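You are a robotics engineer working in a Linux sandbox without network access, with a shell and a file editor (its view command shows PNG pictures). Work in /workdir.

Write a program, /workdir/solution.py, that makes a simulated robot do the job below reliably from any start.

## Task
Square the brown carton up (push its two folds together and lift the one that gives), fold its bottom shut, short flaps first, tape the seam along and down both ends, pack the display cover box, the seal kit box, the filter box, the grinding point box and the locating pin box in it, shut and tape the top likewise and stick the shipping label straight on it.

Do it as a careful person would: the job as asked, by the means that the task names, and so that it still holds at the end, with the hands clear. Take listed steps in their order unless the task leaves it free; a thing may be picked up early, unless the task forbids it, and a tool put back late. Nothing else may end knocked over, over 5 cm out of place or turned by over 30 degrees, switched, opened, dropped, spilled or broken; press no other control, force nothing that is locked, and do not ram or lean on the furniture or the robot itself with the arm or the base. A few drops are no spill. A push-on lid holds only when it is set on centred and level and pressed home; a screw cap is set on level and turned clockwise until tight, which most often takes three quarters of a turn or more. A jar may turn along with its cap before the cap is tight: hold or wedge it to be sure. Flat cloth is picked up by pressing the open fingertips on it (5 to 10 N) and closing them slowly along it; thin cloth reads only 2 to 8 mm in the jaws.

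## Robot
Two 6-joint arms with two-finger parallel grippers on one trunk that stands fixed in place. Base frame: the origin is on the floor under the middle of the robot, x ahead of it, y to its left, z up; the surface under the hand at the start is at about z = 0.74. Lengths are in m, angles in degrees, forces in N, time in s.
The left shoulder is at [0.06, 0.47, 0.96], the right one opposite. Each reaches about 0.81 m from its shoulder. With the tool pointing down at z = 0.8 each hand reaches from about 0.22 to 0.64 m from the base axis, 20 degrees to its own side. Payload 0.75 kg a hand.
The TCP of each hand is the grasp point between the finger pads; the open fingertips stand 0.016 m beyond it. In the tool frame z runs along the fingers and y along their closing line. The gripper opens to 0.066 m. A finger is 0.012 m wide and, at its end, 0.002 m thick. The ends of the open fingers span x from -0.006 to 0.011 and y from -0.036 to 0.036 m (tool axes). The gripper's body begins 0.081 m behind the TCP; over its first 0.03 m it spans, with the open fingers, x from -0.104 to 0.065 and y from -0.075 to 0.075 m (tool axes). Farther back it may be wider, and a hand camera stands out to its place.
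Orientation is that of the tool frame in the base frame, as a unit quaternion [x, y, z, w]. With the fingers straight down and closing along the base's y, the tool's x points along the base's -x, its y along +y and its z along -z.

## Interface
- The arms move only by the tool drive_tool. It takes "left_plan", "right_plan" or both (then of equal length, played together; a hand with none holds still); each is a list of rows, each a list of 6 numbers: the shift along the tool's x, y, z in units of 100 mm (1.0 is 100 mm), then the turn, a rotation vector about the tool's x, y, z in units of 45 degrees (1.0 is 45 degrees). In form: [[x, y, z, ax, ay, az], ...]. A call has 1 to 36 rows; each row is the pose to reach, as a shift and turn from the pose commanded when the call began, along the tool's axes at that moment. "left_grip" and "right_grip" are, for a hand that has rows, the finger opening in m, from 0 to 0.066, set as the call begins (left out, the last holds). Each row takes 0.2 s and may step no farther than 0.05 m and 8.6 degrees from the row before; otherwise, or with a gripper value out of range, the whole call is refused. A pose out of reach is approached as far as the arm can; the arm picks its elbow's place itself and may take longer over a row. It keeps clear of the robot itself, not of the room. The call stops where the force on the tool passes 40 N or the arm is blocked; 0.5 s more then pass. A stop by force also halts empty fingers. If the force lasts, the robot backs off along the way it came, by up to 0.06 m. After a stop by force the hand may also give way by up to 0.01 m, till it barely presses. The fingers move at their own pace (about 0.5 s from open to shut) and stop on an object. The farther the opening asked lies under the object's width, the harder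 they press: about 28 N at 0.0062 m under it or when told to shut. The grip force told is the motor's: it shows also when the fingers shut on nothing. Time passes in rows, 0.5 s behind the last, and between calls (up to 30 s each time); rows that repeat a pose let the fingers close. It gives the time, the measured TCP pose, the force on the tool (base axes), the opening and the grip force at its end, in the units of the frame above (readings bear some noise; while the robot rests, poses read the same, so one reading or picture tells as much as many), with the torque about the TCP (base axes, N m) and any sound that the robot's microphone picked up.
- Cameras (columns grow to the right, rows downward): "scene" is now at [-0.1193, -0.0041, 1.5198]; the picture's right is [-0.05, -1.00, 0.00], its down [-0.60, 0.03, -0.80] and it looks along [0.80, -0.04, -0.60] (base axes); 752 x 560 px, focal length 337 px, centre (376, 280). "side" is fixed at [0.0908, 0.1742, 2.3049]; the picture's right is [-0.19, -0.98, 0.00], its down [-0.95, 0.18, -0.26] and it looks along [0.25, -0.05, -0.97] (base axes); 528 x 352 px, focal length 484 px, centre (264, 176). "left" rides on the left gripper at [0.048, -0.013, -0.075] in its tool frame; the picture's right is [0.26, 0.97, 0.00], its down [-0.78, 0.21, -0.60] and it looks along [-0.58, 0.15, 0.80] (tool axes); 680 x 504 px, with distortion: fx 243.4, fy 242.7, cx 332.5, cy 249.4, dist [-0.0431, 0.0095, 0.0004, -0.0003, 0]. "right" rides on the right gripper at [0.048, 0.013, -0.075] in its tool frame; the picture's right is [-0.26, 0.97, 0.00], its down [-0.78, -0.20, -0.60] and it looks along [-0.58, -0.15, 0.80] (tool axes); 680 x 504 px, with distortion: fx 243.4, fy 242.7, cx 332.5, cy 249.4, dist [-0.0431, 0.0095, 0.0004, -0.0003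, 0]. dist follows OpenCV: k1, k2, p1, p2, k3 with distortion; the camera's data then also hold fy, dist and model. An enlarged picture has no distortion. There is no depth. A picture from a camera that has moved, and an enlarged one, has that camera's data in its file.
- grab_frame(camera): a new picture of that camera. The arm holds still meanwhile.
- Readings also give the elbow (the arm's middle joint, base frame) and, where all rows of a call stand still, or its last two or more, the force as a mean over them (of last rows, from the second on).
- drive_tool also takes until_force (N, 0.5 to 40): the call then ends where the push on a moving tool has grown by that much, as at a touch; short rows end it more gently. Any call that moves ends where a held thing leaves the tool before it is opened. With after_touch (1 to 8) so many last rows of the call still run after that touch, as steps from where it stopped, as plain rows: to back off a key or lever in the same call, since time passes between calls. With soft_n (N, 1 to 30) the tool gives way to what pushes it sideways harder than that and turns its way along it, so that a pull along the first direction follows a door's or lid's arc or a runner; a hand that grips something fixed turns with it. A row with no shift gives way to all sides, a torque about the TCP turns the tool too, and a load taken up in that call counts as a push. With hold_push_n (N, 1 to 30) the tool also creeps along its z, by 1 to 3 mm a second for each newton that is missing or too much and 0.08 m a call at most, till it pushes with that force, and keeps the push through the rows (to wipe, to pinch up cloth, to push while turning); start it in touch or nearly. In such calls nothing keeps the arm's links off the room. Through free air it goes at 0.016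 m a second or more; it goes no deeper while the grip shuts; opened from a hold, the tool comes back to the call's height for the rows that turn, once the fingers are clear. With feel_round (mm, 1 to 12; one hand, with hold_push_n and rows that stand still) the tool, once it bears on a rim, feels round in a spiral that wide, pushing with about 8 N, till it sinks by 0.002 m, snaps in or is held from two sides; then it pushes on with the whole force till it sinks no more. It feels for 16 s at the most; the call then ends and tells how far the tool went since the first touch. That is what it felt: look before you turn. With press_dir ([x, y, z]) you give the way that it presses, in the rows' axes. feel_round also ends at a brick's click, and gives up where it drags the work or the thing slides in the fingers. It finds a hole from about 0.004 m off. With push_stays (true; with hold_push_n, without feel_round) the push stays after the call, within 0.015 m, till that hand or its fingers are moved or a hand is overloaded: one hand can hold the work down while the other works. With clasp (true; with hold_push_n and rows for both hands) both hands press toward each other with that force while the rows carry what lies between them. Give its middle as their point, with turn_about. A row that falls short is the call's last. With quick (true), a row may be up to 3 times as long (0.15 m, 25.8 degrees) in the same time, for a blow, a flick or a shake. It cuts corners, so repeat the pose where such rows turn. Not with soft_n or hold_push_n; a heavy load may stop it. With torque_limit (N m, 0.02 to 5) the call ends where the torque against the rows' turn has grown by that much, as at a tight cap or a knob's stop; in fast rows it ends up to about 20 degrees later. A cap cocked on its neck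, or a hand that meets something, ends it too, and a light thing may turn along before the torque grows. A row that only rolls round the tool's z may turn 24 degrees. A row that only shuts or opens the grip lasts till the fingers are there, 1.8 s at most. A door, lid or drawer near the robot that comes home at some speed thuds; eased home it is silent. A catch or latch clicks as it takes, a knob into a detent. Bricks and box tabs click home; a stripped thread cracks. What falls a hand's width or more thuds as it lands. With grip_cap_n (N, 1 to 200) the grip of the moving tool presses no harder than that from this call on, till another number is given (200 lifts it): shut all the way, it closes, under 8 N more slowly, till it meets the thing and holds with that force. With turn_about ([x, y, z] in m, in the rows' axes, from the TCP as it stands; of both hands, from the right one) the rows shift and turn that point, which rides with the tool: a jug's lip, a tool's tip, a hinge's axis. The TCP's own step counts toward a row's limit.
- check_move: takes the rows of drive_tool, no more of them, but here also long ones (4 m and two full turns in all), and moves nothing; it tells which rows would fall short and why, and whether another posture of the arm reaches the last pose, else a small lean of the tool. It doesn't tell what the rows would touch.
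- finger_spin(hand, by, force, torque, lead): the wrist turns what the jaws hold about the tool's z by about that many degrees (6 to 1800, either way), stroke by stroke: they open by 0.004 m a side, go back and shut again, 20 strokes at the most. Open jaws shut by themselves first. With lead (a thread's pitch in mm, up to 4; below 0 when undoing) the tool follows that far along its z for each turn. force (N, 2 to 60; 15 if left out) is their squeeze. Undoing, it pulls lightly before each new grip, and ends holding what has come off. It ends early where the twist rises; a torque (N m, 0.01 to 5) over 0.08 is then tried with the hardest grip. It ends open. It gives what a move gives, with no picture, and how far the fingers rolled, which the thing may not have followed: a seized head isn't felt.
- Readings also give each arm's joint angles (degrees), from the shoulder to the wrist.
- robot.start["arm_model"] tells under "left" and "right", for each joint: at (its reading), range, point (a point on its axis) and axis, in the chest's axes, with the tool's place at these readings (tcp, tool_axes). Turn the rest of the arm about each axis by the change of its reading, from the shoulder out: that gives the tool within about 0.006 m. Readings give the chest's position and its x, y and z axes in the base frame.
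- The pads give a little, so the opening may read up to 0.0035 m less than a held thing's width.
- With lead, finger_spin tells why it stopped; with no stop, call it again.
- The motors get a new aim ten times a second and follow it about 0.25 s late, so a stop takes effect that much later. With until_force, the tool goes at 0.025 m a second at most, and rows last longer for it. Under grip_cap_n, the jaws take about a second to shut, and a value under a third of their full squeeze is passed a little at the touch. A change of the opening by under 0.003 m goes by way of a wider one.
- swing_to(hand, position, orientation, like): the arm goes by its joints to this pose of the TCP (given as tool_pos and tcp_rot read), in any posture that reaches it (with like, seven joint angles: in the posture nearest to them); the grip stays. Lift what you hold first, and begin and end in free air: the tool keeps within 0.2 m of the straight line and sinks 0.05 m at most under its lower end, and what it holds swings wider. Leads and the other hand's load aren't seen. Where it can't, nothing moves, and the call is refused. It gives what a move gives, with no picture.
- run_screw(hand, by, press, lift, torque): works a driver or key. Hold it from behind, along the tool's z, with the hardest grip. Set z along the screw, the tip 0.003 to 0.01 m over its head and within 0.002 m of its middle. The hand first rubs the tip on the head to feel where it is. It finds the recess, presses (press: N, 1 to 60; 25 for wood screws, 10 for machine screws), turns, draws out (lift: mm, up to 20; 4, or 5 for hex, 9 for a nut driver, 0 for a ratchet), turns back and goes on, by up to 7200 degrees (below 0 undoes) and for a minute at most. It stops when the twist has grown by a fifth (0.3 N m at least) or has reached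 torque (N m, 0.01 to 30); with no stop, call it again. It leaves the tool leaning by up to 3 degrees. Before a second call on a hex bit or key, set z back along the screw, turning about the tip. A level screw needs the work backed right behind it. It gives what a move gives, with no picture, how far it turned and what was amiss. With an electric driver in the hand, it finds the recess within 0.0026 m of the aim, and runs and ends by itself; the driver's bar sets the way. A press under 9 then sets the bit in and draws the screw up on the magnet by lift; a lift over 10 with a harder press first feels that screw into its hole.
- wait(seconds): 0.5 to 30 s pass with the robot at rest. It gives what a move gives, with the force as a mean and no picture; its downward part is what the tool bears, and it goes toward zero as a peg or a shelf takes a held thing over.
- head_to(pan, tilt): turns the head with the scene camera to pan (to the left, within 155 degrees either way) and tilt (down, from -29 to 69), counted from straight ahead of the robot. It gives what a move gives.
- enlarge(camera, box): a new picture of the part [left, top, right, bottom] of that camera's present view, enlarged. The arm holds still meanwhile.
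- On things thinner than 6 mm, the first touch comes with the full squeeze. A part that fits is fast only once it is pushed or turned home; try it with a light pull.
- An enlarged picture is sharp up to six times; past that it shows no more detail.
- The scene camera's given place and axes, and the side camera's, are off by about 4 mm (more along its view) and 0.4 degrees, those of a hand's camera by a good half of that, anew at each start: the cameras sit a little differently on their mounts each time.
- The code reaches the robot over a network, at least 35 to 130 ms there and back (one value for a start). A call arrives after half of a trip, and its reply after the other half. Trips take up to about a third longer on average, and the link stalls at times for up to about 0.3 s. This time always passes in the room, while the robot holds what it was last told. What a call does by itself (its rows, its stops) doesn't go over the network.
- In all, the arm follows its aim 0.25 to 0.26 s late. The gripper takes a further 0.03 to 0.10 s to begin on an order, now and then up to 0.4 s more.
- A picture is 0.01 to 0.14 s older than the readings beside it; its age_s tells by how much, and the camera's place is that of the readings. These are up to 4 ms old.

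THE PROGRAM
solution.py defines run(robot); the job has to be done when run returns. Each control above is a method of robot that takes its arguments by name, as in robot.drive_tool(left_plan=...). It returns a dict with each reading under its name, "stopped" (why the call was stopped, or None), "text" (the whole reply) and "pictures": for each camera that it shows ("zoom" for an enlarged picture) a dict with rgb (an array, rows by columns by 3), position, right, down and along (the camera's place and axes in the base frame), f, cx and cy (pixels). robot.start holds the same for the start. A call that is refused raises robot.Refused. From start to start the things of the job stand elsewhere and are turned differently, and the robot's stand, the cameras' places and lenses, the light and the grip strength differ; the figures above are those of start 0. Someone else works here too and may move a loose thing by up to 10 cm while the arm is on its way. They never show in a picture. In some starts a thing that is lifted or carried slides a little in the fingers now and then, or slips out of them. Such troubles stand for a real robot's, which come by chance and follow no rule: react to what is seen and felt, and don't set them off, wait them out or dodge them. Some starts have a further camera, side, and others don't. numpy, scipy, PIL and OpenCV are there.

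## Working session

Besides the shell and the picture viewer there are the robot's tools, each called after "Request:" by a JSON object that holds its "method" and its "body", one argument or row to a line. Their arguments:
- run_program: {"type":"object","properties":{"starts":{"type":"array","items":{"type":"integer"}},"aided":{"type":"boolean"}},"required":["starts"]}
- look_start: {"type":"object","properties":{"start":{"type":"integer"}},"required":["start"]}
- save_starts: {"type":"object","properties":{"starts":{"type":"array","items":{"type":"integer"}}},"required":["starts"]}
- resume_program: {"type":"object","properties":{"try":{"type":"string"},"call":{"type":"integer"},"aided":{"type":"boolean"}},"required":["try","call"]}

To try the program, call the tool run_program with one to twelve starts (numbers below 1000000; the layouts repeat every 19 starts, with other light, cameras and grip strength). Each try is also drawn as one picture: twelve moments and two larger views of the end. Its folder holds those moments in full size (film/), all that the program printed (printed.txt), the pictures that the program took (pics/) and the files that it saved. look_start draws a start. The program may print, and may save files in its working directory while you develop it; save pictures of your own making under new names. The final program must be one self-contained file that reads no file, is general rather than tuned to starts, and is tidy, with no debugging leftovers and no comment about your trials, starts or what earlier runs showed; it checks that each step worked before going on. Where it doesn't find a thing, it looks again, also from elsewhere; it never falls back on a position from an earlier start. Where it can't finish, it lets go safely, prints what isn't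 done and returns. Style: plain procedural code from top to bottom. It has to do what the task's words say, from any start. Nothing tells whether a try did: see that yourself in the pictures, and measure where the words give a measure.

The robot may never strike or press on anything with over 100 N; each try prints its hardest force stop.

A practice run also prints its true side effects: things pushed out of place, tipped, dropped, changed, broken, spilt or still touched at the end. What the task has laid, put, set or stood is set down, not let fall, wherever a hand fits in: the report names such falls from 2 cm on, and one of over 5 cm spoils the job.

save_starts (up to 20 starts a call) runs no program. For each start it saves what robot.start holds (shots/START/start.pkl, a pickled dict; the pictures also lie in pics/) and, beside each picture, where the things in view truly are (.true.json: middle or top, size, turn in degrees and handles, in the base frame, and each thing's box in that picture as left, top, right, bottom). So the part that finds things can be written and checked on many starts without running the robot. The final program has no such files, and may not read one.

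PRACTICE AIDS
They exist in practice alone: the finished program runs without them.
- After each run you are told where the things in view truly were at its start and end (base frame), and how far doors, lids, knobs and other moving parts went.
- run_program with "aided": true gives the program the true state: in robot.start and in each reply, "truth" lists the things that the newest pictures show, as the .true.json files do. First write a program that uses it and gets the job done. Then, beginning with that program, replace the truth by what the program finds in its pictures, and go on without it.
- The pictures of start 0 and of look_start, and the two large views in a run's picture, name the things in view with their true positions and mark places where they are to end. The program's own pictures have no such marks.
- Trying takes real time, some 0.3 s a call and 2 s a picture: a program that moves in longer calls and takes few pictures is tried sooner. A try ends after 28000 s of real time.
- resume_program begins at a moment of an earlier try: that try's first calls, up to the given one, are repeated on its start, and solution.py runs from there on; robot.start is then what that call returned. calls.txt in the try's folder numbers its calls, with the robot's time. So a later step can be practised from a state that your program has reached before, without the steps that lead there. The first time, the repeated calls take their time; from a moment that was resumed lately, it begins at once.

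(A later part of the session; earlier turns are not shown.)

```bash
cd /workdir && cat src/c_things.py src/d_square.py src/d_turn.py src/e_flaps.py
```

```text
# ---------------------------------------------------------------- the loose things

# name: paint, size, hand, place in the carton (along, across), and whether it lies on the first box
BOXES = {
    "display cover box": ("white", vec(0.110, 0.058, 0.024), "left", (0.0, 0.0), False),
    "seal kit box": ("green", vec(0.050, 0.050, 0.025), "left", (0.068, 0.015), False),
    "filter box": ("yellow", vec(0.060, 0.036, 0.036), "left", (0.0, 0.033), True),
    "grinding point box": ("red", vec(0.055, 0.045, 0.022), "left", (-0.068, 0.015), False),
    "locating pin box": ("blue", vec(0.055, 0.040, 0.028), "right", (0.0, -0.034), True),
}
LABEL, FEEDER_TOP = vec(0.114, 0.076, 0.0005), 0.815


def find_block(paint, size, floor, picture):
    """Place and heading of a block, from a picture of the table and a closer look; or None."""
    for _, place, _, _ in blocks_in(picture, paint, [size], floor)[:3]:
        near = [each for each in blocks_in(look_at(place + floor * Z, 0.11), paint, [size], floor)
                if np.linalg.norm(each[1] - place) < 0.04]
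        note('block', paint, place, [(round(1000 * each[0], 1), each[1], heading(each[2]).round()) for each in near])
        if near and near[0][0] < 0.0022:
            return near[0][1:3]
    return None


def find_box(name, picture=None):
    return find_block(*BOXES[name][:2], TABLE, picture or overview())


def find_label(picture=None):
    found = find_block("white", LABEL, FEEDER_TOP, picture or overview())
    return found and (found[0], found[1] * np.sign(found[1][0]))


def find_gun(picture=None):
    """The middle of the lying gun's handle and the way to its roller, or None."""
    picture = picture or overview()
    reds = [on_plane(picture, pixels, GUN_HEIGHT + 0.02) for pixels in blobs(ndimage.binary_opening(painted(picture, "red")), 30)]
    reds = [(points.mean(axis=0) * (1, 1, 0), sorted(cv2.minAreaRect(np.float32(points[:, :2]))[1])) for points in reds]
    for hub in (middle for middle, sides in reds if 0.055 < sides[0] and sides[1] < 0.095 and on_table(middle)):
        for handle in (middle for middle, sides in reds if sides[1] > 0.09 and 0.08 < np.linalg.norm(middle - hub) < 0.17):
            yaw = heading(hub - handle) - heading(ROLL)
            lying = gun_at(picture, hub - rot(Z, yaw) @ ROLL + GUN_HEIGHT * Z, rot(Z, yaw), ROLL)
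            found = match(lying, (hub + handle) / 2 + TABLE * Z, 0.17, np.zeros(6), (0.015, 0.015, 0, 0, 0, 12), 0.2, carton=False)
            if found is not None:
                return hub + found[:3] - rot(Z, yaw + found[5]) @ ROLL, level(yaw + found[5])
    return None


def survey():
    picture = overview()
    state["things"] = {name: find_box(name, picture) or search(name, lambda: find_box(name)) for name in BOXES}
    state["things"]["label"] = find_label(picture) or search("label", find_label)
    state["things"]["gun"] = state["gun's place"] = find_gun(picture) or search("tape gun", find_gun)


def block(centre, along, length, width, top):
    """Something that stands on the table, for the hand to keep clear of."""
    return centre[:2], np.array([along[:2], np.cross(Z, along)[:2]]), vec(length, width) / 2, top


def obstacles(but=None):
    blocks = []
    for name, (place, along) in state["things"].items():
        if name == "label" and but != name:
            blocks.append(block(place + 0.02 * along, along, 0.15, 0.12, FEEDER_TOP))
        elif name == "gun":
            blocks += [block(place + rot(Z, heading(along)) @ vec(0.155, 0.012, 0), along, 0.17, 0.125, TABLE + 0.06),
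                       block(place, along, 0.13, 0.024, TABLE + 0.047)]
        elif name != but:
            blocks.append(block(place, along, *BOXES[name][1] + TABLE * Z))
    return blocks


def hull(width):
    """Points on the hand in the tool frame, with the fingers that far apart."""
    points = []
    for back in np.linspace(0, 0.09, 7):
        for x in (-min(0.006 + 0.36 * back, 0.026), min(0.011 + 0.46 * back, 0.034)):
            points += [(x, side * (width / 2 + min(0.003 + 0.3 * back, 0.022)), back) for side in (-1, 1)]
    points += [(x, y, back) for x in (-0.028, 0.028) for y in np.linspace(-0.075, 0.075, 7) for back in (0.097, 0.125)]
    points += [(x, y, back) for y in (-0.024, 0.024)
               for x, back in ((-0.065, 0.105), (-0.085, 0.1), (-0.104, 0.113), (-0.1, 0.15), (0.05, 0.08), (0.065, 0.09),
                               (0.06, 0.12), (0.04, 0.16), (0.04, 0.22), (-0.04, 0.22))]
    return np.array(points) * vec(1, 1, -1) + TIP[2] * Z


def clearance(target, points, blocks):
    points = target[0] + points @ target[1].T
    least = points[:, 2].min() - TABLE + 0.02
    for centre, axes, half, top in blocks:
        out = np.column_stack([abs((points[:, :2] - centre) @ axes.T) - half, points[:, 2] - top])
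        least = min(least, (np.linalg.norm(np.maximum(out, 0), axis=1) + np.minimum(out.max(axis=1), 0)).min())
    return least


def feasible(hand, target):
    q = inverse(hand, target)
    return wrist_reach(hand, target) < REACH and (q > JOINT_LOW + 8).all() and (q < JOINT_HIGH - 8).all() and q[4] > 12


# ---------------------------------------------------------------- squaring up

FORK = 0.03                             # the right hand's opening round the fold that gives


def at_folds(middle, along, erected, force, gap=0.0):
    """The left hand behind the fold that stays down and the right hand astride the one that rises."""
    away, wall = np.cross(Z, along), cos(erected) * along + sin(erected) * Z
    low = middle - (LENGTH / 2 + gap) * along + (TABLE + 0.003) * Z
    corner = middle + (LENGTH / 2 - CARD) * along + (TABLE + CARD) * Z + 0.15 * wall
    axes = rot(away, np.interp(erected, (22, 82), (30, 45))) @ frame(-Z, -along)
    if erected < 30:
        fork = corner + 0.006 * axes[:, 2] + (FORK / 2 - CARD) * axes[:, 1]
    else:
        faces = np.array([Z, np.cross(away, wall), away])
        fork = corner + np.linalg.solve(faces, (CARD - FORK / 2 * faces[0] @ axes[:, 1], CARD + FORK / 2 * faces[1] @ axes[:, 1], 0))
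    push = force * (unit(low - fork) if erected < 85 else -wall)
    return {"left": tip_at(low, rot(away, -np.interp(erected, (22, 65), (12, 35))) @ frame(-Z, -along), -push),
            "right": tip_at(fork + gap * wall, axes, push)}


def erect(middle, along, erected):
    """Push the folds together and lift the right one, then bend it past square so that it springs back to square."""
    end = middle + np.clip(middle[1] + 0.02, 0, 0.14) * along
    stations = [(erected, 0, 0), (erected, 0, 22), (8, 0, 22), (14, 0, 22), (22, 0, 22)] if erected < 20 else [(erected, 0, 0)]
    stations += [station for station in ((34, 0.1, 14), (45, 0.2, 10), (65, 0.6, 6), (82, 1, 6)) if station[0] > erected]
    apart = at_folds(middle, along, erected, 0, 0.01)
    come_down(raised(apart, 0.015), 0.1, left_grip=0, right_grip=FORK)
    move_both([apart])
    for angle, share, force in stations:
        place = middle + share * (end - middle)
        move_both([at_folds(place, along, angle, force)], step=0.015); rep('%d F%d' % (angle, force))
    move(right=at_folds(place, along, max(angle, 85), 8)["right"], step=0.015)
    move(left=[shifted(wanted("left"), 0.03 * Z - 0.02 * along), shifted(wanted("left"), 0.2 * Z - 0.08 * along)]); see('left off')
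    for angles in ((95, 105, 115), (125, 133)):
        move(right=[at_folds(place, along, angle, 8)["right"] for angle in angles], step=0.02); see(angles)
    wait(12)
    move(right=[at_folds(place, along, angle, force)["right"] for angle, force in ((120, 6), (105, 5), (88, 4))], step=0.02); see('back')
    shift("right", 0.06 * (Z + along))
    return place


def square_up():
    found = search("carton", find_flat_carton)
    middle, along, erected = vec(*found[:2], 0), level(found[2]), 2
    for _ in range(4):
        middle = erect(middle, along, erected)
        middle, along, erected = find_lying_carton(middle, along); cart()
        if abs(erected - 90) < 12:
            state["carton"] = middle, along
            return
    raise Trouble("the carton does not open")


# ---------------------------------------------------------------- turning the carton between both hands

CLAMP_OPENING, CLAMP_FORCE = 0.05, 7


def clamp(centre, across, half, line, lift, force=0.0, gap=0.0):
    """Both hands' open fingertips on opposite walls, set in a row along line, wrists raised by lift."""
    poses = {}
    for hand in HANDS:
        inward = -SIDE[hand] * across
        axes = frame(inward, SIDE[hand] * line)
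        axes = axes @ rot(Y, lift)
        lead = max(edge * axes[:, 0] @ inward for edge in (-0.004, 0.004))
        poses[hand] = tip_at(centre - inward * (half + lead + gap), axes, force * inward)
    return poses


def take_between(hold):
    """Come down on both sides and close in; hold gives the poses for a force and a gap."""
    apart = hold(0, 0.025)
    for hand in HANDS:
        swing(hand, shifted(apart[hand], 0.1 * Z))
    move_both([apart], left_grip=CLAMP_OPENING, right_grip=CLAMP_OPENING)
    settle(*HANDS)
    return move_both([hold(0, 0), hold(CLAMP_FORCE, 0)], step=0.008)


def release_between(hold):
    move_both([hold(0, 0), hold(0, 0.03)], step=0.01)
    move_both([{hand: shifted(wanted(hand), 0.14 * Z + 0.04 * SIDE[hand] * Y) for hand in HANDS}])


def work_place(y):
    """Where the carton is taped: as near as the table's edge allows."""
    return vec(np.clip(table_edge(y) + 0.105, 0.38, 0.44), y, 0)


def stand_bottom_up():
    """From lying on a long wall to standing on its open top flaps."""
    def hold(place, along, angle, force, gap=0.0):
        return clamp(place, -along, LENGTH / 2, rot(-along, angle) @ np.cross(Z, along), 30 * cos(angle), force, gap)

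    (middle, along), goal, off_middle = state["carton"], work_place(0), 0.02
    start = middle + (TABLE + WIDTH / 2) * Z - off_middle * np.cross(Z, along)
    end = goal + (TABLE + LONG_FLAP + HEIGHT / 2 + off_middle) * Z
    take_between(lambda force, gap: hold(start, along, 0, force, gap)); see('clamped')
    move_both([hold(start + 0.04 * Z, along, 0, CLAMP_FORCE)]
              + [hold(end + 0.05 * Z, -Y, angle, CLAMP_FORCE) for angle in range(0, 91, 10)], step=0.02); see('turned')
    move_both([hold(end - 0.003 * Z, -Y, 90, CLAMP_FORCE)], step=0.008)
    release_between(lambda force, gap: hold(end - 0.003 * Z, -Y, 90, force, gap))
    state["bottom up"] = True
    find_carton((0, 0, 0, 0), goal, -Y); cart()


def turn_by_flap(goal, goal_along):
    """Slide the carton round by its upright right flap."""
    centre, along = state["carton"]
    across = np.cross(Z, along)
    start = tip_at(centre - (WIDTH - CARD) / 2 * across + (top_height() + 0.035) * Z, rot(across, 15) @ frame(-Z, across))
    swing("right", shifted(start, 0.08 * Z))
    move(right=start, right_grip=0.045)
    settle("right")
    grip("right", 0)
    turn = wrap(heading(goal_along) - heading(along))
    move(right=[turned(start, centre, rot(Z, share * turn), share * (goal - centre)) for share in np.linspace(0, 1, 9)[1:]], step=0.02, turn=5)
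    settle("right"); rep('yawed', 'right')
    grip("right", 0.045)
    shift("right", 0.08 * Z)
    state["carton"] = goal, goal_along


def turn_over(centre, along, goal, goal_along):
    """From standing on its open top flaps to standing on its taped bottom."""
    def hold(place, along, angle, force, gap=0.0):
        across = np.cross(Z, along)
        return clamp(place, across, WIDTH / 2, rot(across, 20 - angle) @ -along, -30 * cos(angle), force, gap)

    off_middle = 0.022
    start, end = centre + (TABLE + LONG_FLAP + HEIGHT / 2 - off_middle) * Z, goal + (TABLE + HEIGHT / 2 + off_middle) * Z
    air = (centre + goal) / 2 + (TABLE + 0.19) * Z
    take_between(lambda force, gap: hold(start, along, 0, force, gap))
    move_both([hold(start + 0.04 * Z, along, 0, CLAMP_FORCE)]
              + [hold(air, level(-5), angle, CLAMP_FORCE) for angle in range(0, 181, 10)]
              + [hold(end + 0.03 * Z, goal_along, 180, CLAMP_FORCE)], step=0.02)
    move_both([hold(end - 0.003 * Z, goal_along, 180, CLAMP_FORCE)], step=0.006)
    release_between(lambda force, gap: hold(end - 0.003 * Z, goal_along, 180, force, gap))


# ---------------------------------------------------------------- flaps
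# A flap's angle is 0 upright, 90 shut, and below 0 opened outward.

FLAP_FORCE = 2.8                        # what a crease resists with, at the fingertips


def flap_point(hinge, out, angle, radius, clearance):
    """A point at radius along a flap, by clearance off its outer face."""
    return hinge + radius * (cos(angle) * Z - sin(angle) * out) + clearance * (cos(angle) * out + sin(angle) * Z)


def leaning(out, tilt, line):
    """Fingers down, closing along line, with the wrist tilted toward out."""
    return rot(np.cross(Z, out), tilt) @ frame(-Z, line)


def on_flaps(middle, out, half, angle, radius, clearance, tilts, force=0.0, swerve=(0, 0)):
    """Both hands' shut fingertips at two opposite flaps; out points to the left hand's, middle lies between the hinges."""
    poses = {}
    for hand, tilt, turn in zip(HANDS, np.broadcast_to(tilts, 2), swerve):
        outward = SIDE[hand] * out
        hinge = middle + outward * (half - CARD / 2)
        way = rot(Z, turn) @ outward
        axes = leaning(way, tilt, easy_line(hand, hinge, way))
        push = -force * (cos(angle) * outward + sin(angle) * Z)
        poses[hand] = within_reach(hand, tip_at(flap_point(hinge, outward, angle, radius, clearance), axes, push))
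    return poses


def raised(poses, by):
    return {hand: within_reach(hand, shifted(target, by * Z)) for hand, target in poses.items()}


def come_down(poses, height, left_grip=0.0, right_grip=0.0):
    for hand in HANDS:
        swing(hand, raised(poses, height)[hand])
    move_both([poses], left_grip=left_grip, right_grip=right_grip)
    settle(*HANDS)


def fold_short_flaps(centre, along, top, tilts):
    """Bend both far in, so that they spring back to about level."""
    middle = centre + (top - 1.5 * CARD) * Z

    def at(angle, clearance=0.004, force=FLAP_FORCE):
        tilt = [np.interp(angle, [0, 60, 155], [start, start - 5, 8]) for start in tilts]
        return on_flaps(middle + np.interp(angle, [0, 60, 100], [0.004, 0.006, 0.002]) * Z, -along, LENGTH / 2, angle,
                        np.interp(angle, [60, 90, 155], [0.05, 0.047, 0.044]), clearance, tilt, force)

    come_down(at(0, 0.035, 0), 0.07)
    move_both([at(0, force=0), at(20), at(40)], step=0.012); see(40)
    settle(*HANDS)
    move_both([at(60), at(80)], step=0.012); see(80)
    settle(*HANDS)
    move_both([at(angle) for angle in (100, 115, 130, 145, 158)], step=0.012); see('155')
    wait(15)
    move_both([at(angle, force=0) for angle in (130, 100, 70)] + [raised(at(70, force=0), 0.1)])


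def spread_long_flaps(centre, along):
    middle = centre + (TABLE + HEIGHT - CARD / 2) * Z

    def at(angle, clearance=-0.006):
        return on_flaps(middle, np.cross(Z, along), WIDTH / 2, angle, 0.055, clearance, np.interp(angle, [-60, 0], [15, 32]))

    come_down(at(0, -0.035), 0.08)
    move_both([at(angle) for angle in range(0, -121, -15)], step=0.015)
    wait(3)
    move_both([at(angle) for angle in (-90, -60, -40)] + [raised(at(-40), 0.1)])


def fold_long_flaps(centre, along, top, start):
    """Shut both from the angle start, and leave the left hand pressing on both."""
    across = np.cross(Z, along)
    middle = centre + (top - CARD / 2) * Z

    def at(angle, radius=0.05, force=FLAP_FORCE):
        return on_flaps(middle + np.interp(angle, [-60, 0, 90], [0, 0.006, 0]) * Z, across, WIDTH / 2, angle, radius, 0.0055, 45,
                        force, (10, 40))

    come_down(at(start - 35, 0.09 if start else 0.06, 0), 0.09); see('pre')
    move_both([at(angle) for angle in np.linspace(start, 90, 2 + int(90 - start) // 15)] + [at(90, force=7)], step=0.015); see('90')
    axes, point = aim(heading(along) - 35, 50), centre + top * Z - 0.075 * along
    move(left=[shifted(at(90)["left"], 0.008 * Z), tip_at(point + 0.025 * across + 0.014 * Z, axes)], step=0.015)
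    move(left=[tip_at(point + 0.014 * Z, axes), tip_at(point + 0.003 * Z, axes, -14 * Z)], left_grip=0.066, step=0.008)
    move(right=[shifted(at(90)["right"], 0.03 * Z), shifted(at(90)["right"], 0.1 * Z - 0.1 * Y)])
```

```bash
cd /workdir && cat src/f_tape.py src/g_pack.py src/dbg.py; cat /tmp/v.py; cat dev/e.py; cat dev/t1.py dev/chk.py
```

```text
# ---------------------------------------------------------------- taping

GUN_WEIGHT, GUN_MASS_CENTRE = 4.5, vec(0.11, 0.005, 0)
GUN_GRIP = vec(0.045, 0, -0.005)
GUN_DROOP = 45                          # lifted, it turns in the jaws until its tail meets the gripper
GUN_LEAN = 3                            # keeps it against that stop when it is pressed down
TAPE_PUSH = 11
TAPE_DOWN = 0.058                       # how far the roller runs on each end wall


def carry_gun(axes, roller):
    """Note the gun's axes and its roller's place in the tool frame."""
    state["gun"] = axes, roller
    state["right"].update(contact=roller, load=(GUN_WEIGHT, roller + axes @ (GUN_MASS_CENTRE - ROLLER)))


def gun_axes(run, rise):
    """The gun running along run, handle ahead and raised by rise."""
    u, w = -cos(rise) * run - sin(rise) * Z, np.cross(Z, run)
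    return rot(run, -GUN_LEAN) @ np.column_stack([u, np.cross(w, u), w])


def roller_at(point, run, rise, push=NO_PUSH):
    axes, roller = state["gun"]
    tool = gun_axes(run, rise) @ axes.T
    return pose(point - tool @ roller, tool, push)


def roller_place():
    position, axes, _ = measured("right")
    return position + axes @ state["gun"][1]


def gun_arc(handle, u):
    """Poses of the right hand from the lying gun's handle up round its nose."""
    v = np.cross(Z, u)
    axes = frame(-Z, -v)
    twist = inverse("right", pose(handle, axes))[5] % 360 - 360
    axes = rot(Z, min(0, twist + 171)) @ axes
    start = handle + GUN_GRIP[0] * u + GUN_GRIP[2] * Z
    nose = start + (ROLLER[0] + ROLLER_RADIUS - GUN_GRIP[0]) * u
    return [pose(nose + rot(v, angle) @ (start - nose), axes) for angle in np.linspace(0, GUN_DROOP, 6)]


def take_gun(handle, u):
    arc = gun_arc(handle, u)
    swing("right", shifted(arc[0], 0.1 * Z))
    move(right=arc[0], right_grip=0.055)
    settle("right")
    grip("right", 0, grip_cap_n=12)
    lying = frame(Z, np.cross(Z, u))
    axes = arc[0][1].T @ rot(lying[:, 1], GUN_DROOP) @ lying
    carry_gun(axes, axes @ (ROLLER - GUN_GRIP))
    move(right=arc[1:] + [shifted(arc[0], 0.22 * Z)], step=0.025)
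    grip("right", 0, grip_cap_n=200)


def put_gun_back(handle, u):
    arc = gun_arc(handle, u)
    move(right=[pose(arc[0][0] + 0.27 * Z, rot(Z, -100) @ arc[0][1]), shifted(arc[-1], 0.08 * Z), arc[-1]], step=0.03)
    state["right"].update(contact=TIP, load=None)
    move(right=arc[-2::-1], step=0.015)
    grip("right", 0.055)
    shift("right", 0.15 * Z)


def roll_tape(top, run):
    """One strip up the far end, along the seam and down the near end. top is the middle of the seam."""
    def roll(along, up, rise, push=NO_PUSH):
        move(right=roller_at(top + along * run + up * Z, run, rise, push), step=0.009)
        place = roller_place() - top
        print('roll %.3f %.3f %.0f'%(along,up,rise),'F %.0f %.0f'%(push@run,push[2]),'-> %.3f %.3f'%(place@run,place[2]),felt('right'))
        return place @ run, place[2]

    roll(-0.15, -TAPE_DOWN, 90)
    roll(-0.12, -TAPE_DOWN, 90, 9 * run); glook('wall',top,run)
    wall, _ = roll(-0.12, -0.02, 90, 9 * run)
    for up in np.arange(-0.016, 0.03, 0.004):
        along, height = roll(-0.12, up, 90, 9 * run)
        if along - wall > 0.012:
            break
    glook('over',top,run)
    for along in (-0.085, -0.06, -0.04):
        _, height = roll(along, height, 75, -TAPE_PUSH * Z)
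    hold_beside_seam(top - 0.03 * run, run); glook('aside',top,run); mark('aside')
    for along in (-0.01, 0.02, 0.05, 0.075, 0.095):
        _, height = roll(along, height, 75, -TAPE_PUSH * Z)
    for rise in (60, 45, 30):
        _, height = roll(0.095, height, rise, -8 * Z)
    glook('tilt',top,run); rep(); mark('tilt')
    for along, up, push in ((0.108, -0.006, -5 * Z), (0.12, -0.006, -2 * Z), (0.135, -0.012, NO_PUSH), (0.125, -0.02, NO_PUSH),
                            (0.116, -0.02, -8 * run), (0.116, -0.045, -8 * run), (0.116, -0.065, -8 * run)):
        roll(along, up, 30, push)
    glook('down',top,run); rep(); mark('down')
    for rise in (40, 50, 60):
        roll(0.116, -0.06, rise, -5 * run)
    roll(0.16, -0.055, 60)
    roll(0.17, 0.05, 60)


def hold_beside_seam(top, run):
    left = np.cross(run, Z)
    axes, point = aim(heading(-left), 35), top + 0.058 * left
    move(left=[shifted(measured("left"), 0.04 * Z), tip_at(point + 0.04 * Z, axes), tip_at(point, axes),
               tip_at(point, axes, -18 * Z)], step=0.025)


# ---------------------------------------------------------------- packing

FLOOR = TABLE + 2 * CARD + 0.001
GRIP_DEPTH = 0.013                      # fingertips under a box's top


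def open_carton_blocks(centre, along):
    across = np.cross(Z, along)
    blocks = []
    for side in (-1, 1):
        blocks += [block(centre + side * along * (LENGTH / 2 - CARD + 0.05), along, 0.1, WIDTH, TABLE + HEIGHT + SHORT_FLAP),
                   block(centre + side * across * (WIDTH / 2 - CARD + 0.04), along, LENGTH, 0.08, TABLE + HEIGHT),
                   block(centre + side * across * (WIDTH / 2 + 0.055), along, LENGTH, 0.04, TABLE + HEIGHT + 0.02)]
    return blocks


def grasps(name, place, along, blocks):
    """Ways to take a box that lies at place: cost, pitch, gripped width and pose."""
    _, (length, width, height), hand = BOXES[name][:3]
    found = []
    for line, size in ((np.cross(Z, along), width), (along, length)):
        if size > max(width, 0.055):
            continue
        points = hull(min(size + 0.02, 0.066))
        for side in (-1, 1):
            for pitch in range(-50, 51, 5):
                axes = frame(-Z, side * line) @ rot(Y, pitch)
                target = tip_at(place + (TABLE + height - GRIP_DEPTH) * Z + 0.008 * axes[:, 2] * vec(1, 1, 0), axes)
                if feasible(hand, target) and feasible(hand, shifted(target, 0.06 * Z)):
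                    room = clearance(target, points, blocks)
                    found.append((abs(pitch) * 0.15 + (size - width) * 1000 + 2500 * max(0.012 - room, 0), pitch, size, target))
    return found


def placings(name, centre, along, blocks):
    """Ways to hold a box over its place in the carton: cost, pitch, roll and pose."""
    _, (length, width, height), hand, (ahead, aside), stacked = BOXES[name]
    across = np.cross(Z, along)
    rest = centre + ahead * along + aside * across + (FLOOR + stacked * 0.024) * Z
    points, found = hull(width + 0.008), []
    for line in (along, -along) + ((across, -across) if length < 0.1 else ()):
        for pitch in range(-40, 41, 5):
            for roll in range(-20, 21, 5):
                axes = frame(-Z, line) @ rot(X, roll) @ rot(Y, pitch)
                target = tip_at(rest + (height - GRIP_DEPTH + width / 2 * abs(sin(roll))) * Z, axes)
                if wrist_reach(hand, target) < REACH:
                    room = clearance(target, points, blocks)
                    if room > -0.005 and feasible(hand, target):
                        found.append((2500 * max(0.012 - room, 0), pitch, roll, target))
    return found


def plan_transfer(name, place, lying, others, centre, along, inside):
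    """The best pair of a grasp and a hold over the box's place in the carton."""
    takes, puts = grasps(name, place, lying, others), placings(name, centre, along, inside)
    pairs = [(take[0] + put[0] + 0.05 * (put[2] ** 2 + (take[1] - put[1]) ** 2), take, put) for take in takes for put in puts]
    return min(pairs, key=lambda pair: pair[0], default=None)


def pack_box(name, centre, along, inside):
    _, (length, width, height), hand, (ahead, aside), stacked = BOXES[name]
    place, lying, others = locate_box(name)
    cost, (_, pitch, size, take), (_, put_pitch, roll, put) = plan_transfer(name, place, lying, others, centre, along, inside)
    print(name, 'cost %.0f' % cost, pitch, put_pitch, roll, size)
    travel = TABLE + HEIGHT + SHORT_FLAP + 0.05

    def over(target, height):
        return within_reach(hand, shifted(target, (height - target[0][2]) * Z))

    swing(hand, over(take, TABLE + 0.16))
    move(**{hand: shifted(take, 0.04 * Z), hand + "_grip": min(size + 0.02, 0.066)})
    settle(hand)
    move(**{hand: take}, step=0.015)
    grip(hand, 0); rep('grip', hand)
    middle = shifted(put, -0.01 * np.sign(ahead) * along)
    move(**{hand: [shifted(take, 0.04 * Z), over(take, travel)]}); rep('up', hand)
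    swing(hand, over(middle, travel + 0.01))
    lift = 0.008 if stacked or not ahead else 0.032
    move(**{hand: [over(middle, TABLE + HEIGHT), shifted(middle, lift * Z), shifted(put, lift * Z)]}, step=0.02)
    settle(hand)
    move(**{hand: put}, until_force=20); rep('put', hand); dzoom(centre+0.82*Z,0.16)
    grip(hand, min(size + 0.008, 0.066))
    move(**{hand: [shifted(put, 0.03 * Z), shifted(middle, 0.045 * Z), over(middle, travel)]}, step=0.025)
    inside.append(block(centre + ahead * along + aside * np.cross(Z, along), np.cross(Z, along), length, width,
                        FLOOR + height + stacked * 0.024))

# ================================================================ DEV
import builtins, pickle, base64, json
np.set_printoptions(precision=4, suppress=True, linewidth=200)
A=vec
def print(*a):
    with open('log.txt','a') as f: builtins.print(*a,file=f)
RESUME=None
DEV={'n':0,'truth':None}
def _dump():
    st={k:v for k,v in state.items() if k not in('robot',)}
    st['readings']={k:v for k,v in state['readings'].items() if k not in('truth','text','arm_model')}
    st['readings']={k:v for k,v in st['readings'].items() if 'times' not in k}
    with open('states.txt','a') as f: f.write('RESUME=(%d,%r)\n'%(DEV['n'],base64.b64encode(pickle.dumps(st)).decode()))
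_call=call
def call(name,**kw):
    _dump(); r=_call(name,**kw); DEV['n']+=1
    if r.get('truth') is not None and r.get('pictures'): DEV['truth']=r['truth']
    if r.get('stopped'): print('STOP',DEV['n'],name,r['stopped'])
    if 'out of reach' in r['text'] or 'stopped in row' in r['text']: print('  SHORT',DEV['n'],[l for l in r['text'].split('\n') if 'out of reach' in l or 'stopped in row' in l])
    h=[l for l in r['text'].split('\n') if l.startswith('heard')]
    if h: print('  ',DEV['n'],h[0])
    return r
_begin=begin
def begin(robot):
    _begin(robot); DEV['truth']=robot.start.get('truth')
    if RESUME:
        DEV['n']=RESUME[0]; st=pickle.loads(base64.b64decode(RESUME[1]))
        if 'cmd' in st:
            state['readings']={**st['last'],**state['readings']}
            for h in HANDS: state[h]['command']=pose(*st['cmd'][h])
            state['view']=st.get('view')
        else: state.update(st)
def mark(name): _dump(); print('MARK',name,DEV['n'],'t',state['readings']['time'])
def thing(n):
    for t in DEV['truth'] or []:
        if t['name']==n: return t
def dproject(pic,P):
    d=np.asarray(P,float)-pic['position']
    return np.stack([pic['cx']+pic['f']*(d@pic['right'])/(d@pic['along']),pic['cy']+pic['f']*(d@pic['down'])/(d@pic['along'])],-1)
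def dzoom(P,rad):
    return look_at(np.asarray(P),rad)
    pic=state['view']; c=dproject(pic,P); h=pic['f']*rad/((np.asarray(P)-pic['position'])@pic['along'])
    H,W=560,752
    box=[max(0,c[0]-h*W/H),max(0,c[1]-h),min(W,c[0]+h*W/H),min(H,c[1]+h)]
    return call('enlarge',camera='scene',box=[int(round(v)) for v in box])['pictures']['zoom']
def cart(tag=''):
    o={}
    for t in DEV['truth'] or []:
        n=t['name']
        if n=='brown carton': o['C']=(t['centre'],t['yaw'],t['tilt'])
        elif n.startswith('brown carton') and 'now' in t: o[''.join(w[0] for w in n.split()[2:]).replace('f','F',1) if n.split()[2]=='front' else ''.join(w[0] for w in n.split()[2:])]=t['now']
    print(tag,' '.join('%s=%s'%kv for kv in sorted(o.items())))
def rep(tag='',hands=HANDS):
    for h in ([hands] if isinstance(hands,str) else hands):
        p,R,_=measured(h); c,C,_=wanted(h)
        print(tag,h[0],'tip',fingertip(h).round(3),'err',((p-c)*1000).round(),'rot',np.degrees(Rotation.from_matrix(R@C.T).as_rotvec()).round(1),'F',felt(h).round(),'w',opening(h),'q',joint_angles(h).round(0))
def see(t="",C=(0.42,0.0,0.87),r=0.2): rep(t); dzoom(A(*C),r); cart()
def tbox():
    t=thing('brown carton inside'); return A(*t['top'][:2],0.0),-level(t['yaw'])

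def gun_true(tag=''):
    g=thing('red tape gun'); p,R,_=measured('right')
    if g is None: print(tag,'no gun'); return
    if 'handles' not in g: print(tag,g); return
    h=A(*g['handles'][0]); d=A(*g['centre'])-h; v=-R[:,1]
    for i in range(3):
        u=unit(d-0.017*v); v=unit(v-u*(u@v))
    G=np.column_stack([u,v,np.cross(u,v)])
    print(tag,'roller',(h+G@ROLLER).round(3),'u',u.round(2),'yaw',g['yaw'],'tilt',g['tilt'],'gam',np.degrees(np.arctan2(-R[:,2]@G[:,2],R[:,2]@u)).round(1),'g',(G.T@(p-h)).round(3),'pry',np.degrees(np.arcsin(-u@R[:,1])).round(1),'w',opening('right'))
    return h,G
def gunframe(t,al):
    u=-(cos(al)*t+sin(al)*Z); w=np.cross(Z,t); return np.column_stack([u,np.cross(w,u),w])
def gun_set(r,G):
    state['gun']=(r,G); state['right'].update(contact=r,load=(4.5,r+G@(A(0.12,0.005,0)-ROLLER)))
def gun_cal(tag='cal'):
    h,G=gun_true(tag); p,R,_=measured('right'); gun_set(R.T@(h+G@ROLLER-p),R.T@G)
def gun_tool(Pr,t,al,push=NO_PUSH):
    r,G=state['gun']; R=gunframe(t,al)@G.T; return pose(Pr-R@r,R,push)
def tcarton():
    f=thing('brown carton'); l=level(f['yaw']); w=np.cross(Z,l); c=A(*f['centre'])
    o=[A(*t['centre']) for t in DEV['truth'] if t['name'].startswith('brown carton') and 'centre' in t]
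    w=w*np.sign(w@(np.mean(o,0)-c)); b=thing('brown carton back wall')
    c=(c+A(*b['centre']))/2 if b else c+0.077*w
    return c*[1,1,0],(l if l[0]<0 else -l)
def glook(tag,C,t,P=None,r=0.19):
    dzoom(roller_place()*0.7+0.3*C+0.04*Z,r); o=gun_true(tag); w=np.cross(Z,t)
    if o: d=o[0]+o[1]@ROLLER-C; print('   s %.3f lat %.3f z %.3f'%(d@t,d@w,d[2]),'al %.0f'%np.degrees(np.arctan2(-o[1][2,0],-o[1][:,0]@t)),'F',felt('right'),'err',((measured('right')[0]-wanted('right')[0])*1000).round())
def roller_read():
    p,R,_=measured('right'); return p+R@state['gun'][0]

def note(*a): print(*a)
SK={'n':0}
def sketch(pic,shape,p):
    im=pic['rgb'].copy(); e,q=shape(np.array([p],float)); P=spread_along(e[0],16); v=in_sight(pic['position'],P,q[0])
    for u in project(pic,P[v]): cv2.circle(im,(int(u[0]-0.5),int(u[1]-0.5)),1,(0,255,255),-1)
    cv2.putText(im,str(DEV['n']),(5,30),0,1,(255,255,255),2); cv2.imwrite('s%04d.jpg'%DEV['n'],im[:,:,::-1])
exec(open('/workdir/dev/t1.py').read())
lay=pickle.load(open('/workdir/dev/lay.pkl','rb'))
def note(*a):
    if a[0]=='match': print('    ',*a[1:])
for d in sorted(glob.glob('/workdir/runs/051_*'))+['/workdir/runs/053_start9']:
    D=data(d); over=D['over'][0]; find_table(over); T={}
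    for k in ('over','gun','flat','left1','left2'): T.update(D[k][2])
    def look_at(point,radius):
        for k in ('gun','left1','left2','flat'):
            u=project(D[k][0],point); m=D[k][0]['f']*radius/np.linalg.norm(point-over['position'])*0.6
            if m<u[0]<752-m and m<u[1]<560-m and radius<0.25: return crop_look(D[k][0],point,radius)
        return crop_look(over,point,radius)
    print(d[-12:]); t=time.time()
    g=find_gun(over); tg=T['red tape gun']; print('  gun',g and ((g[0][:2]-tg['handles'][0][:2]).round(4),(heading(g[1])-tg['yaw']).round(1)))
    o=''
    for n in list(BOXES)+['shipping label']:
        f=find_box(n,over) if n in BOXES else find_label(over); o+=' '+n[:4]+str(f and (1000*(f[0][:2]-T[n]['centre'][:2])).round())
    print(' ',o); c=find_flat_carton(); print('  flat',None if c is None else c-(*T['brown carton']['centre'][:2],T['brown carton']['yaw']),round(time.time()-t))
mont(SKS[0::3][:6],3,0.6)
def run(robot):
    begin(robot); dzoom(A(0.41,0.05,0.74),0.2)
    for lt,rt in ((12,10),(29,10),(29,32),(20,0)):
        c=thing('brown carton'); middle=A(*c['centre'][:2],0); along=level(c['yaw']); away=np.cross(Z,along)
        def at(gap,lift,F):
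            l=middle-(0.112+gap)*along+0.741*Z; r=middle+(0.262+gap-lift**2/0.74)*along+(0.743+lift)*Z
            u=unit(l-r)
            return {'left':tip_at(l,rot(away,-lt)@frame(-Z,-along),-F*u-2*Z*(F>0)),'right':tip_at(r,rot(away,rt)@frame(-Z,-along),F*u)}
        come_down(raised(at(0.012,0,0),0.015),0.03,0,0); move_both([at(0.012,0,0)]); settle(*HANDS,tolerance=0.001)
        o=''
        for lift,F in ((0,0),(0,8),(0.035,8),(0.036,11),(0.037,14),(0.038,17),(0.039,20)):
            st=move_both([at(0,lift,F)],step=0.012)
            l,r=fingertip('left'),fingertip('right'); d=np.linalg.norm(l-r); w=None
            if lift: dzoom(A(0.41,0.05,0.76),0.22); w=thing('brown carton left wall') or thing('brown carton right wall'); w=w and w['now']
            o+=' |%d %.0f,%.0f d%.0f %s%s'%(F,1000*(l[2]-.74),1000*(r[2]-.74),1000*d,w,'S' if st else '')
            if d<0.35 and F>0 or (w or 0)>4: break
        print((lt,rt),o)
        move_both([at(0,0.005,4),at(0.012,0.005,0),raised(at(0.012,0,0),0.07)],step=0.012)
        P=middle+0.06*along+0.752*Z; R=frame(-Z,-along)
        move(left=shifted(wanted('left'),0.1*Y)); move(right=[tip_at(P+0.06*Z,R),tip_at(P,R),tip_at(P,R,-5*Z),tip_at(P+0.06*Z,R),tip_at(P+0.06*Z+0.2*along,R)])
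        dzoom(A(0.41,0.05,0.76),0.22); w=thing('brown carton left wall'); print('   after',w and w['now'])
import sys,time,glob; sys.path.insert(0,'/workdir/dev')
from util import load
exec(''.join(open(f).read() for f in sorted(glob.glob('/workdir/src/[a-z]_*.py'))))
np.set_printoptions(precision=4,suppress=True,linewidth=200)
from PIL import Image
def draw(pic,shape,p,col=(0,255,255),im=None):
    im=pic['rgb'].copy() if im is None else im
    e,q=shape(np.array([p],float)); P=spread_along(e[0],20); v=in_sight(pic['position'],P,q[0])
    for u in project(pic,P[v]): cv2.circle(im,(int(u[0]-0.5),int(u[1]-0.5)),0,col,-1)
    return im
def mont(ims,cols=3,s=0.8,out='/tmp/a.png'):
    ims=[cv2.resize(i,None,fx=s,fy=s,interpolation=cv2.INTER_AREA) for i in ims]; h=max(i.shape[0] for i in ims); w=max(i.shape[1] for i in ims)
    M=np.zeros((h*(-(-len(ims)//cols)),w*cols,3),np.uint8)
    for k,i in enumerate(ims): M[k//cols*h:k//cols*h+i.shape[0],k%cols*w:k%cols*w+i.shape[1]]=i
    Image.fromarray(M).save(out)
def L(run,n): return load(glob.glob('/workdir/runs/%03d_*/pics/%03d_*.png'%(run,n))[0])
import json
def truth(path):
    return {x['name']:x for x in json.load(open(path))['things']}
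def shot(i):
    T={}
    for c in ('side','left','right','scene'):
        for f in glob.glob(f'/workdir/shots/{i}/pics/000_{c}.true.json'): T.update(truth(f))
    return load(f'/workdir/shots/{i}/pics/000_scene.png'),T
import pickle
def data(d):
    out={}
    with open(d+'/data.pkl','rb') as f:
        while True:
            try: tag,pic,rd,tr=pickle.load(f)
            except EOFError: return out
            out[tag]=(pic,rd,{t['name']:t for t in tr or []})
def crop_look(pic,point,radius):
    "offline stand-in for look_at: enlarge part of a saved picture"
    size=vec(752,560); half=min(pic['f']*radius/((point-pic['position'])@pic['along']),280)*size/size[1]; mid=np.clip(project(pic,point),half,size-half); k=280/half[1]; o=mid-half
    M=np.array([[k,0,-(o[0]-0.5)*k-0.5],[0,k,-(o[1]-0.5)*k-0.5]])
    return dict(pic,rgb=cv2.warpAffine(pic['rgb'],M,(752,560),flags=cv2.INTER_CUBIC),f=pic['f']*k,cx=(pic['cx']-o[0])*k,cy=(pic['cy']-o[1])*k)
SKS=[]
def note(*a): pass
def sketch(pic,shape,p): SKS.append(draw(pic,shape,p))
import glob
src=''.join(open(f).read() for f in sorted(glob.glob('/workdir/src/[a-z]_*.py')))
exec(src)
np.set_printoptions(precision=3, suppress=True, linewidth=200)
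A=vec
def chk(tag,hand,poses,like=None):
    Q=[];R=[]
    for p in poses:
        like=inverse(hand,p,like); Q.append(like); R.append(wrist_reach(hand,p))
    Q=np.array(Q); bad=(Q<JOINT_LOW).any() or (Q>JOINT_HIGH).any() or max(R)>0.59 or (len(Q)>1 and abs(np.diff(Q,axis=0)).max()>60)
    print(tag,hand[0],'BAD' if bad else 'ok ','reach %.3f..%.3f'%(min(R),max(R)),' '.join('%d..%d'%(a,b) for a,b in zip(Q.min(0),Q.max(0))))
```

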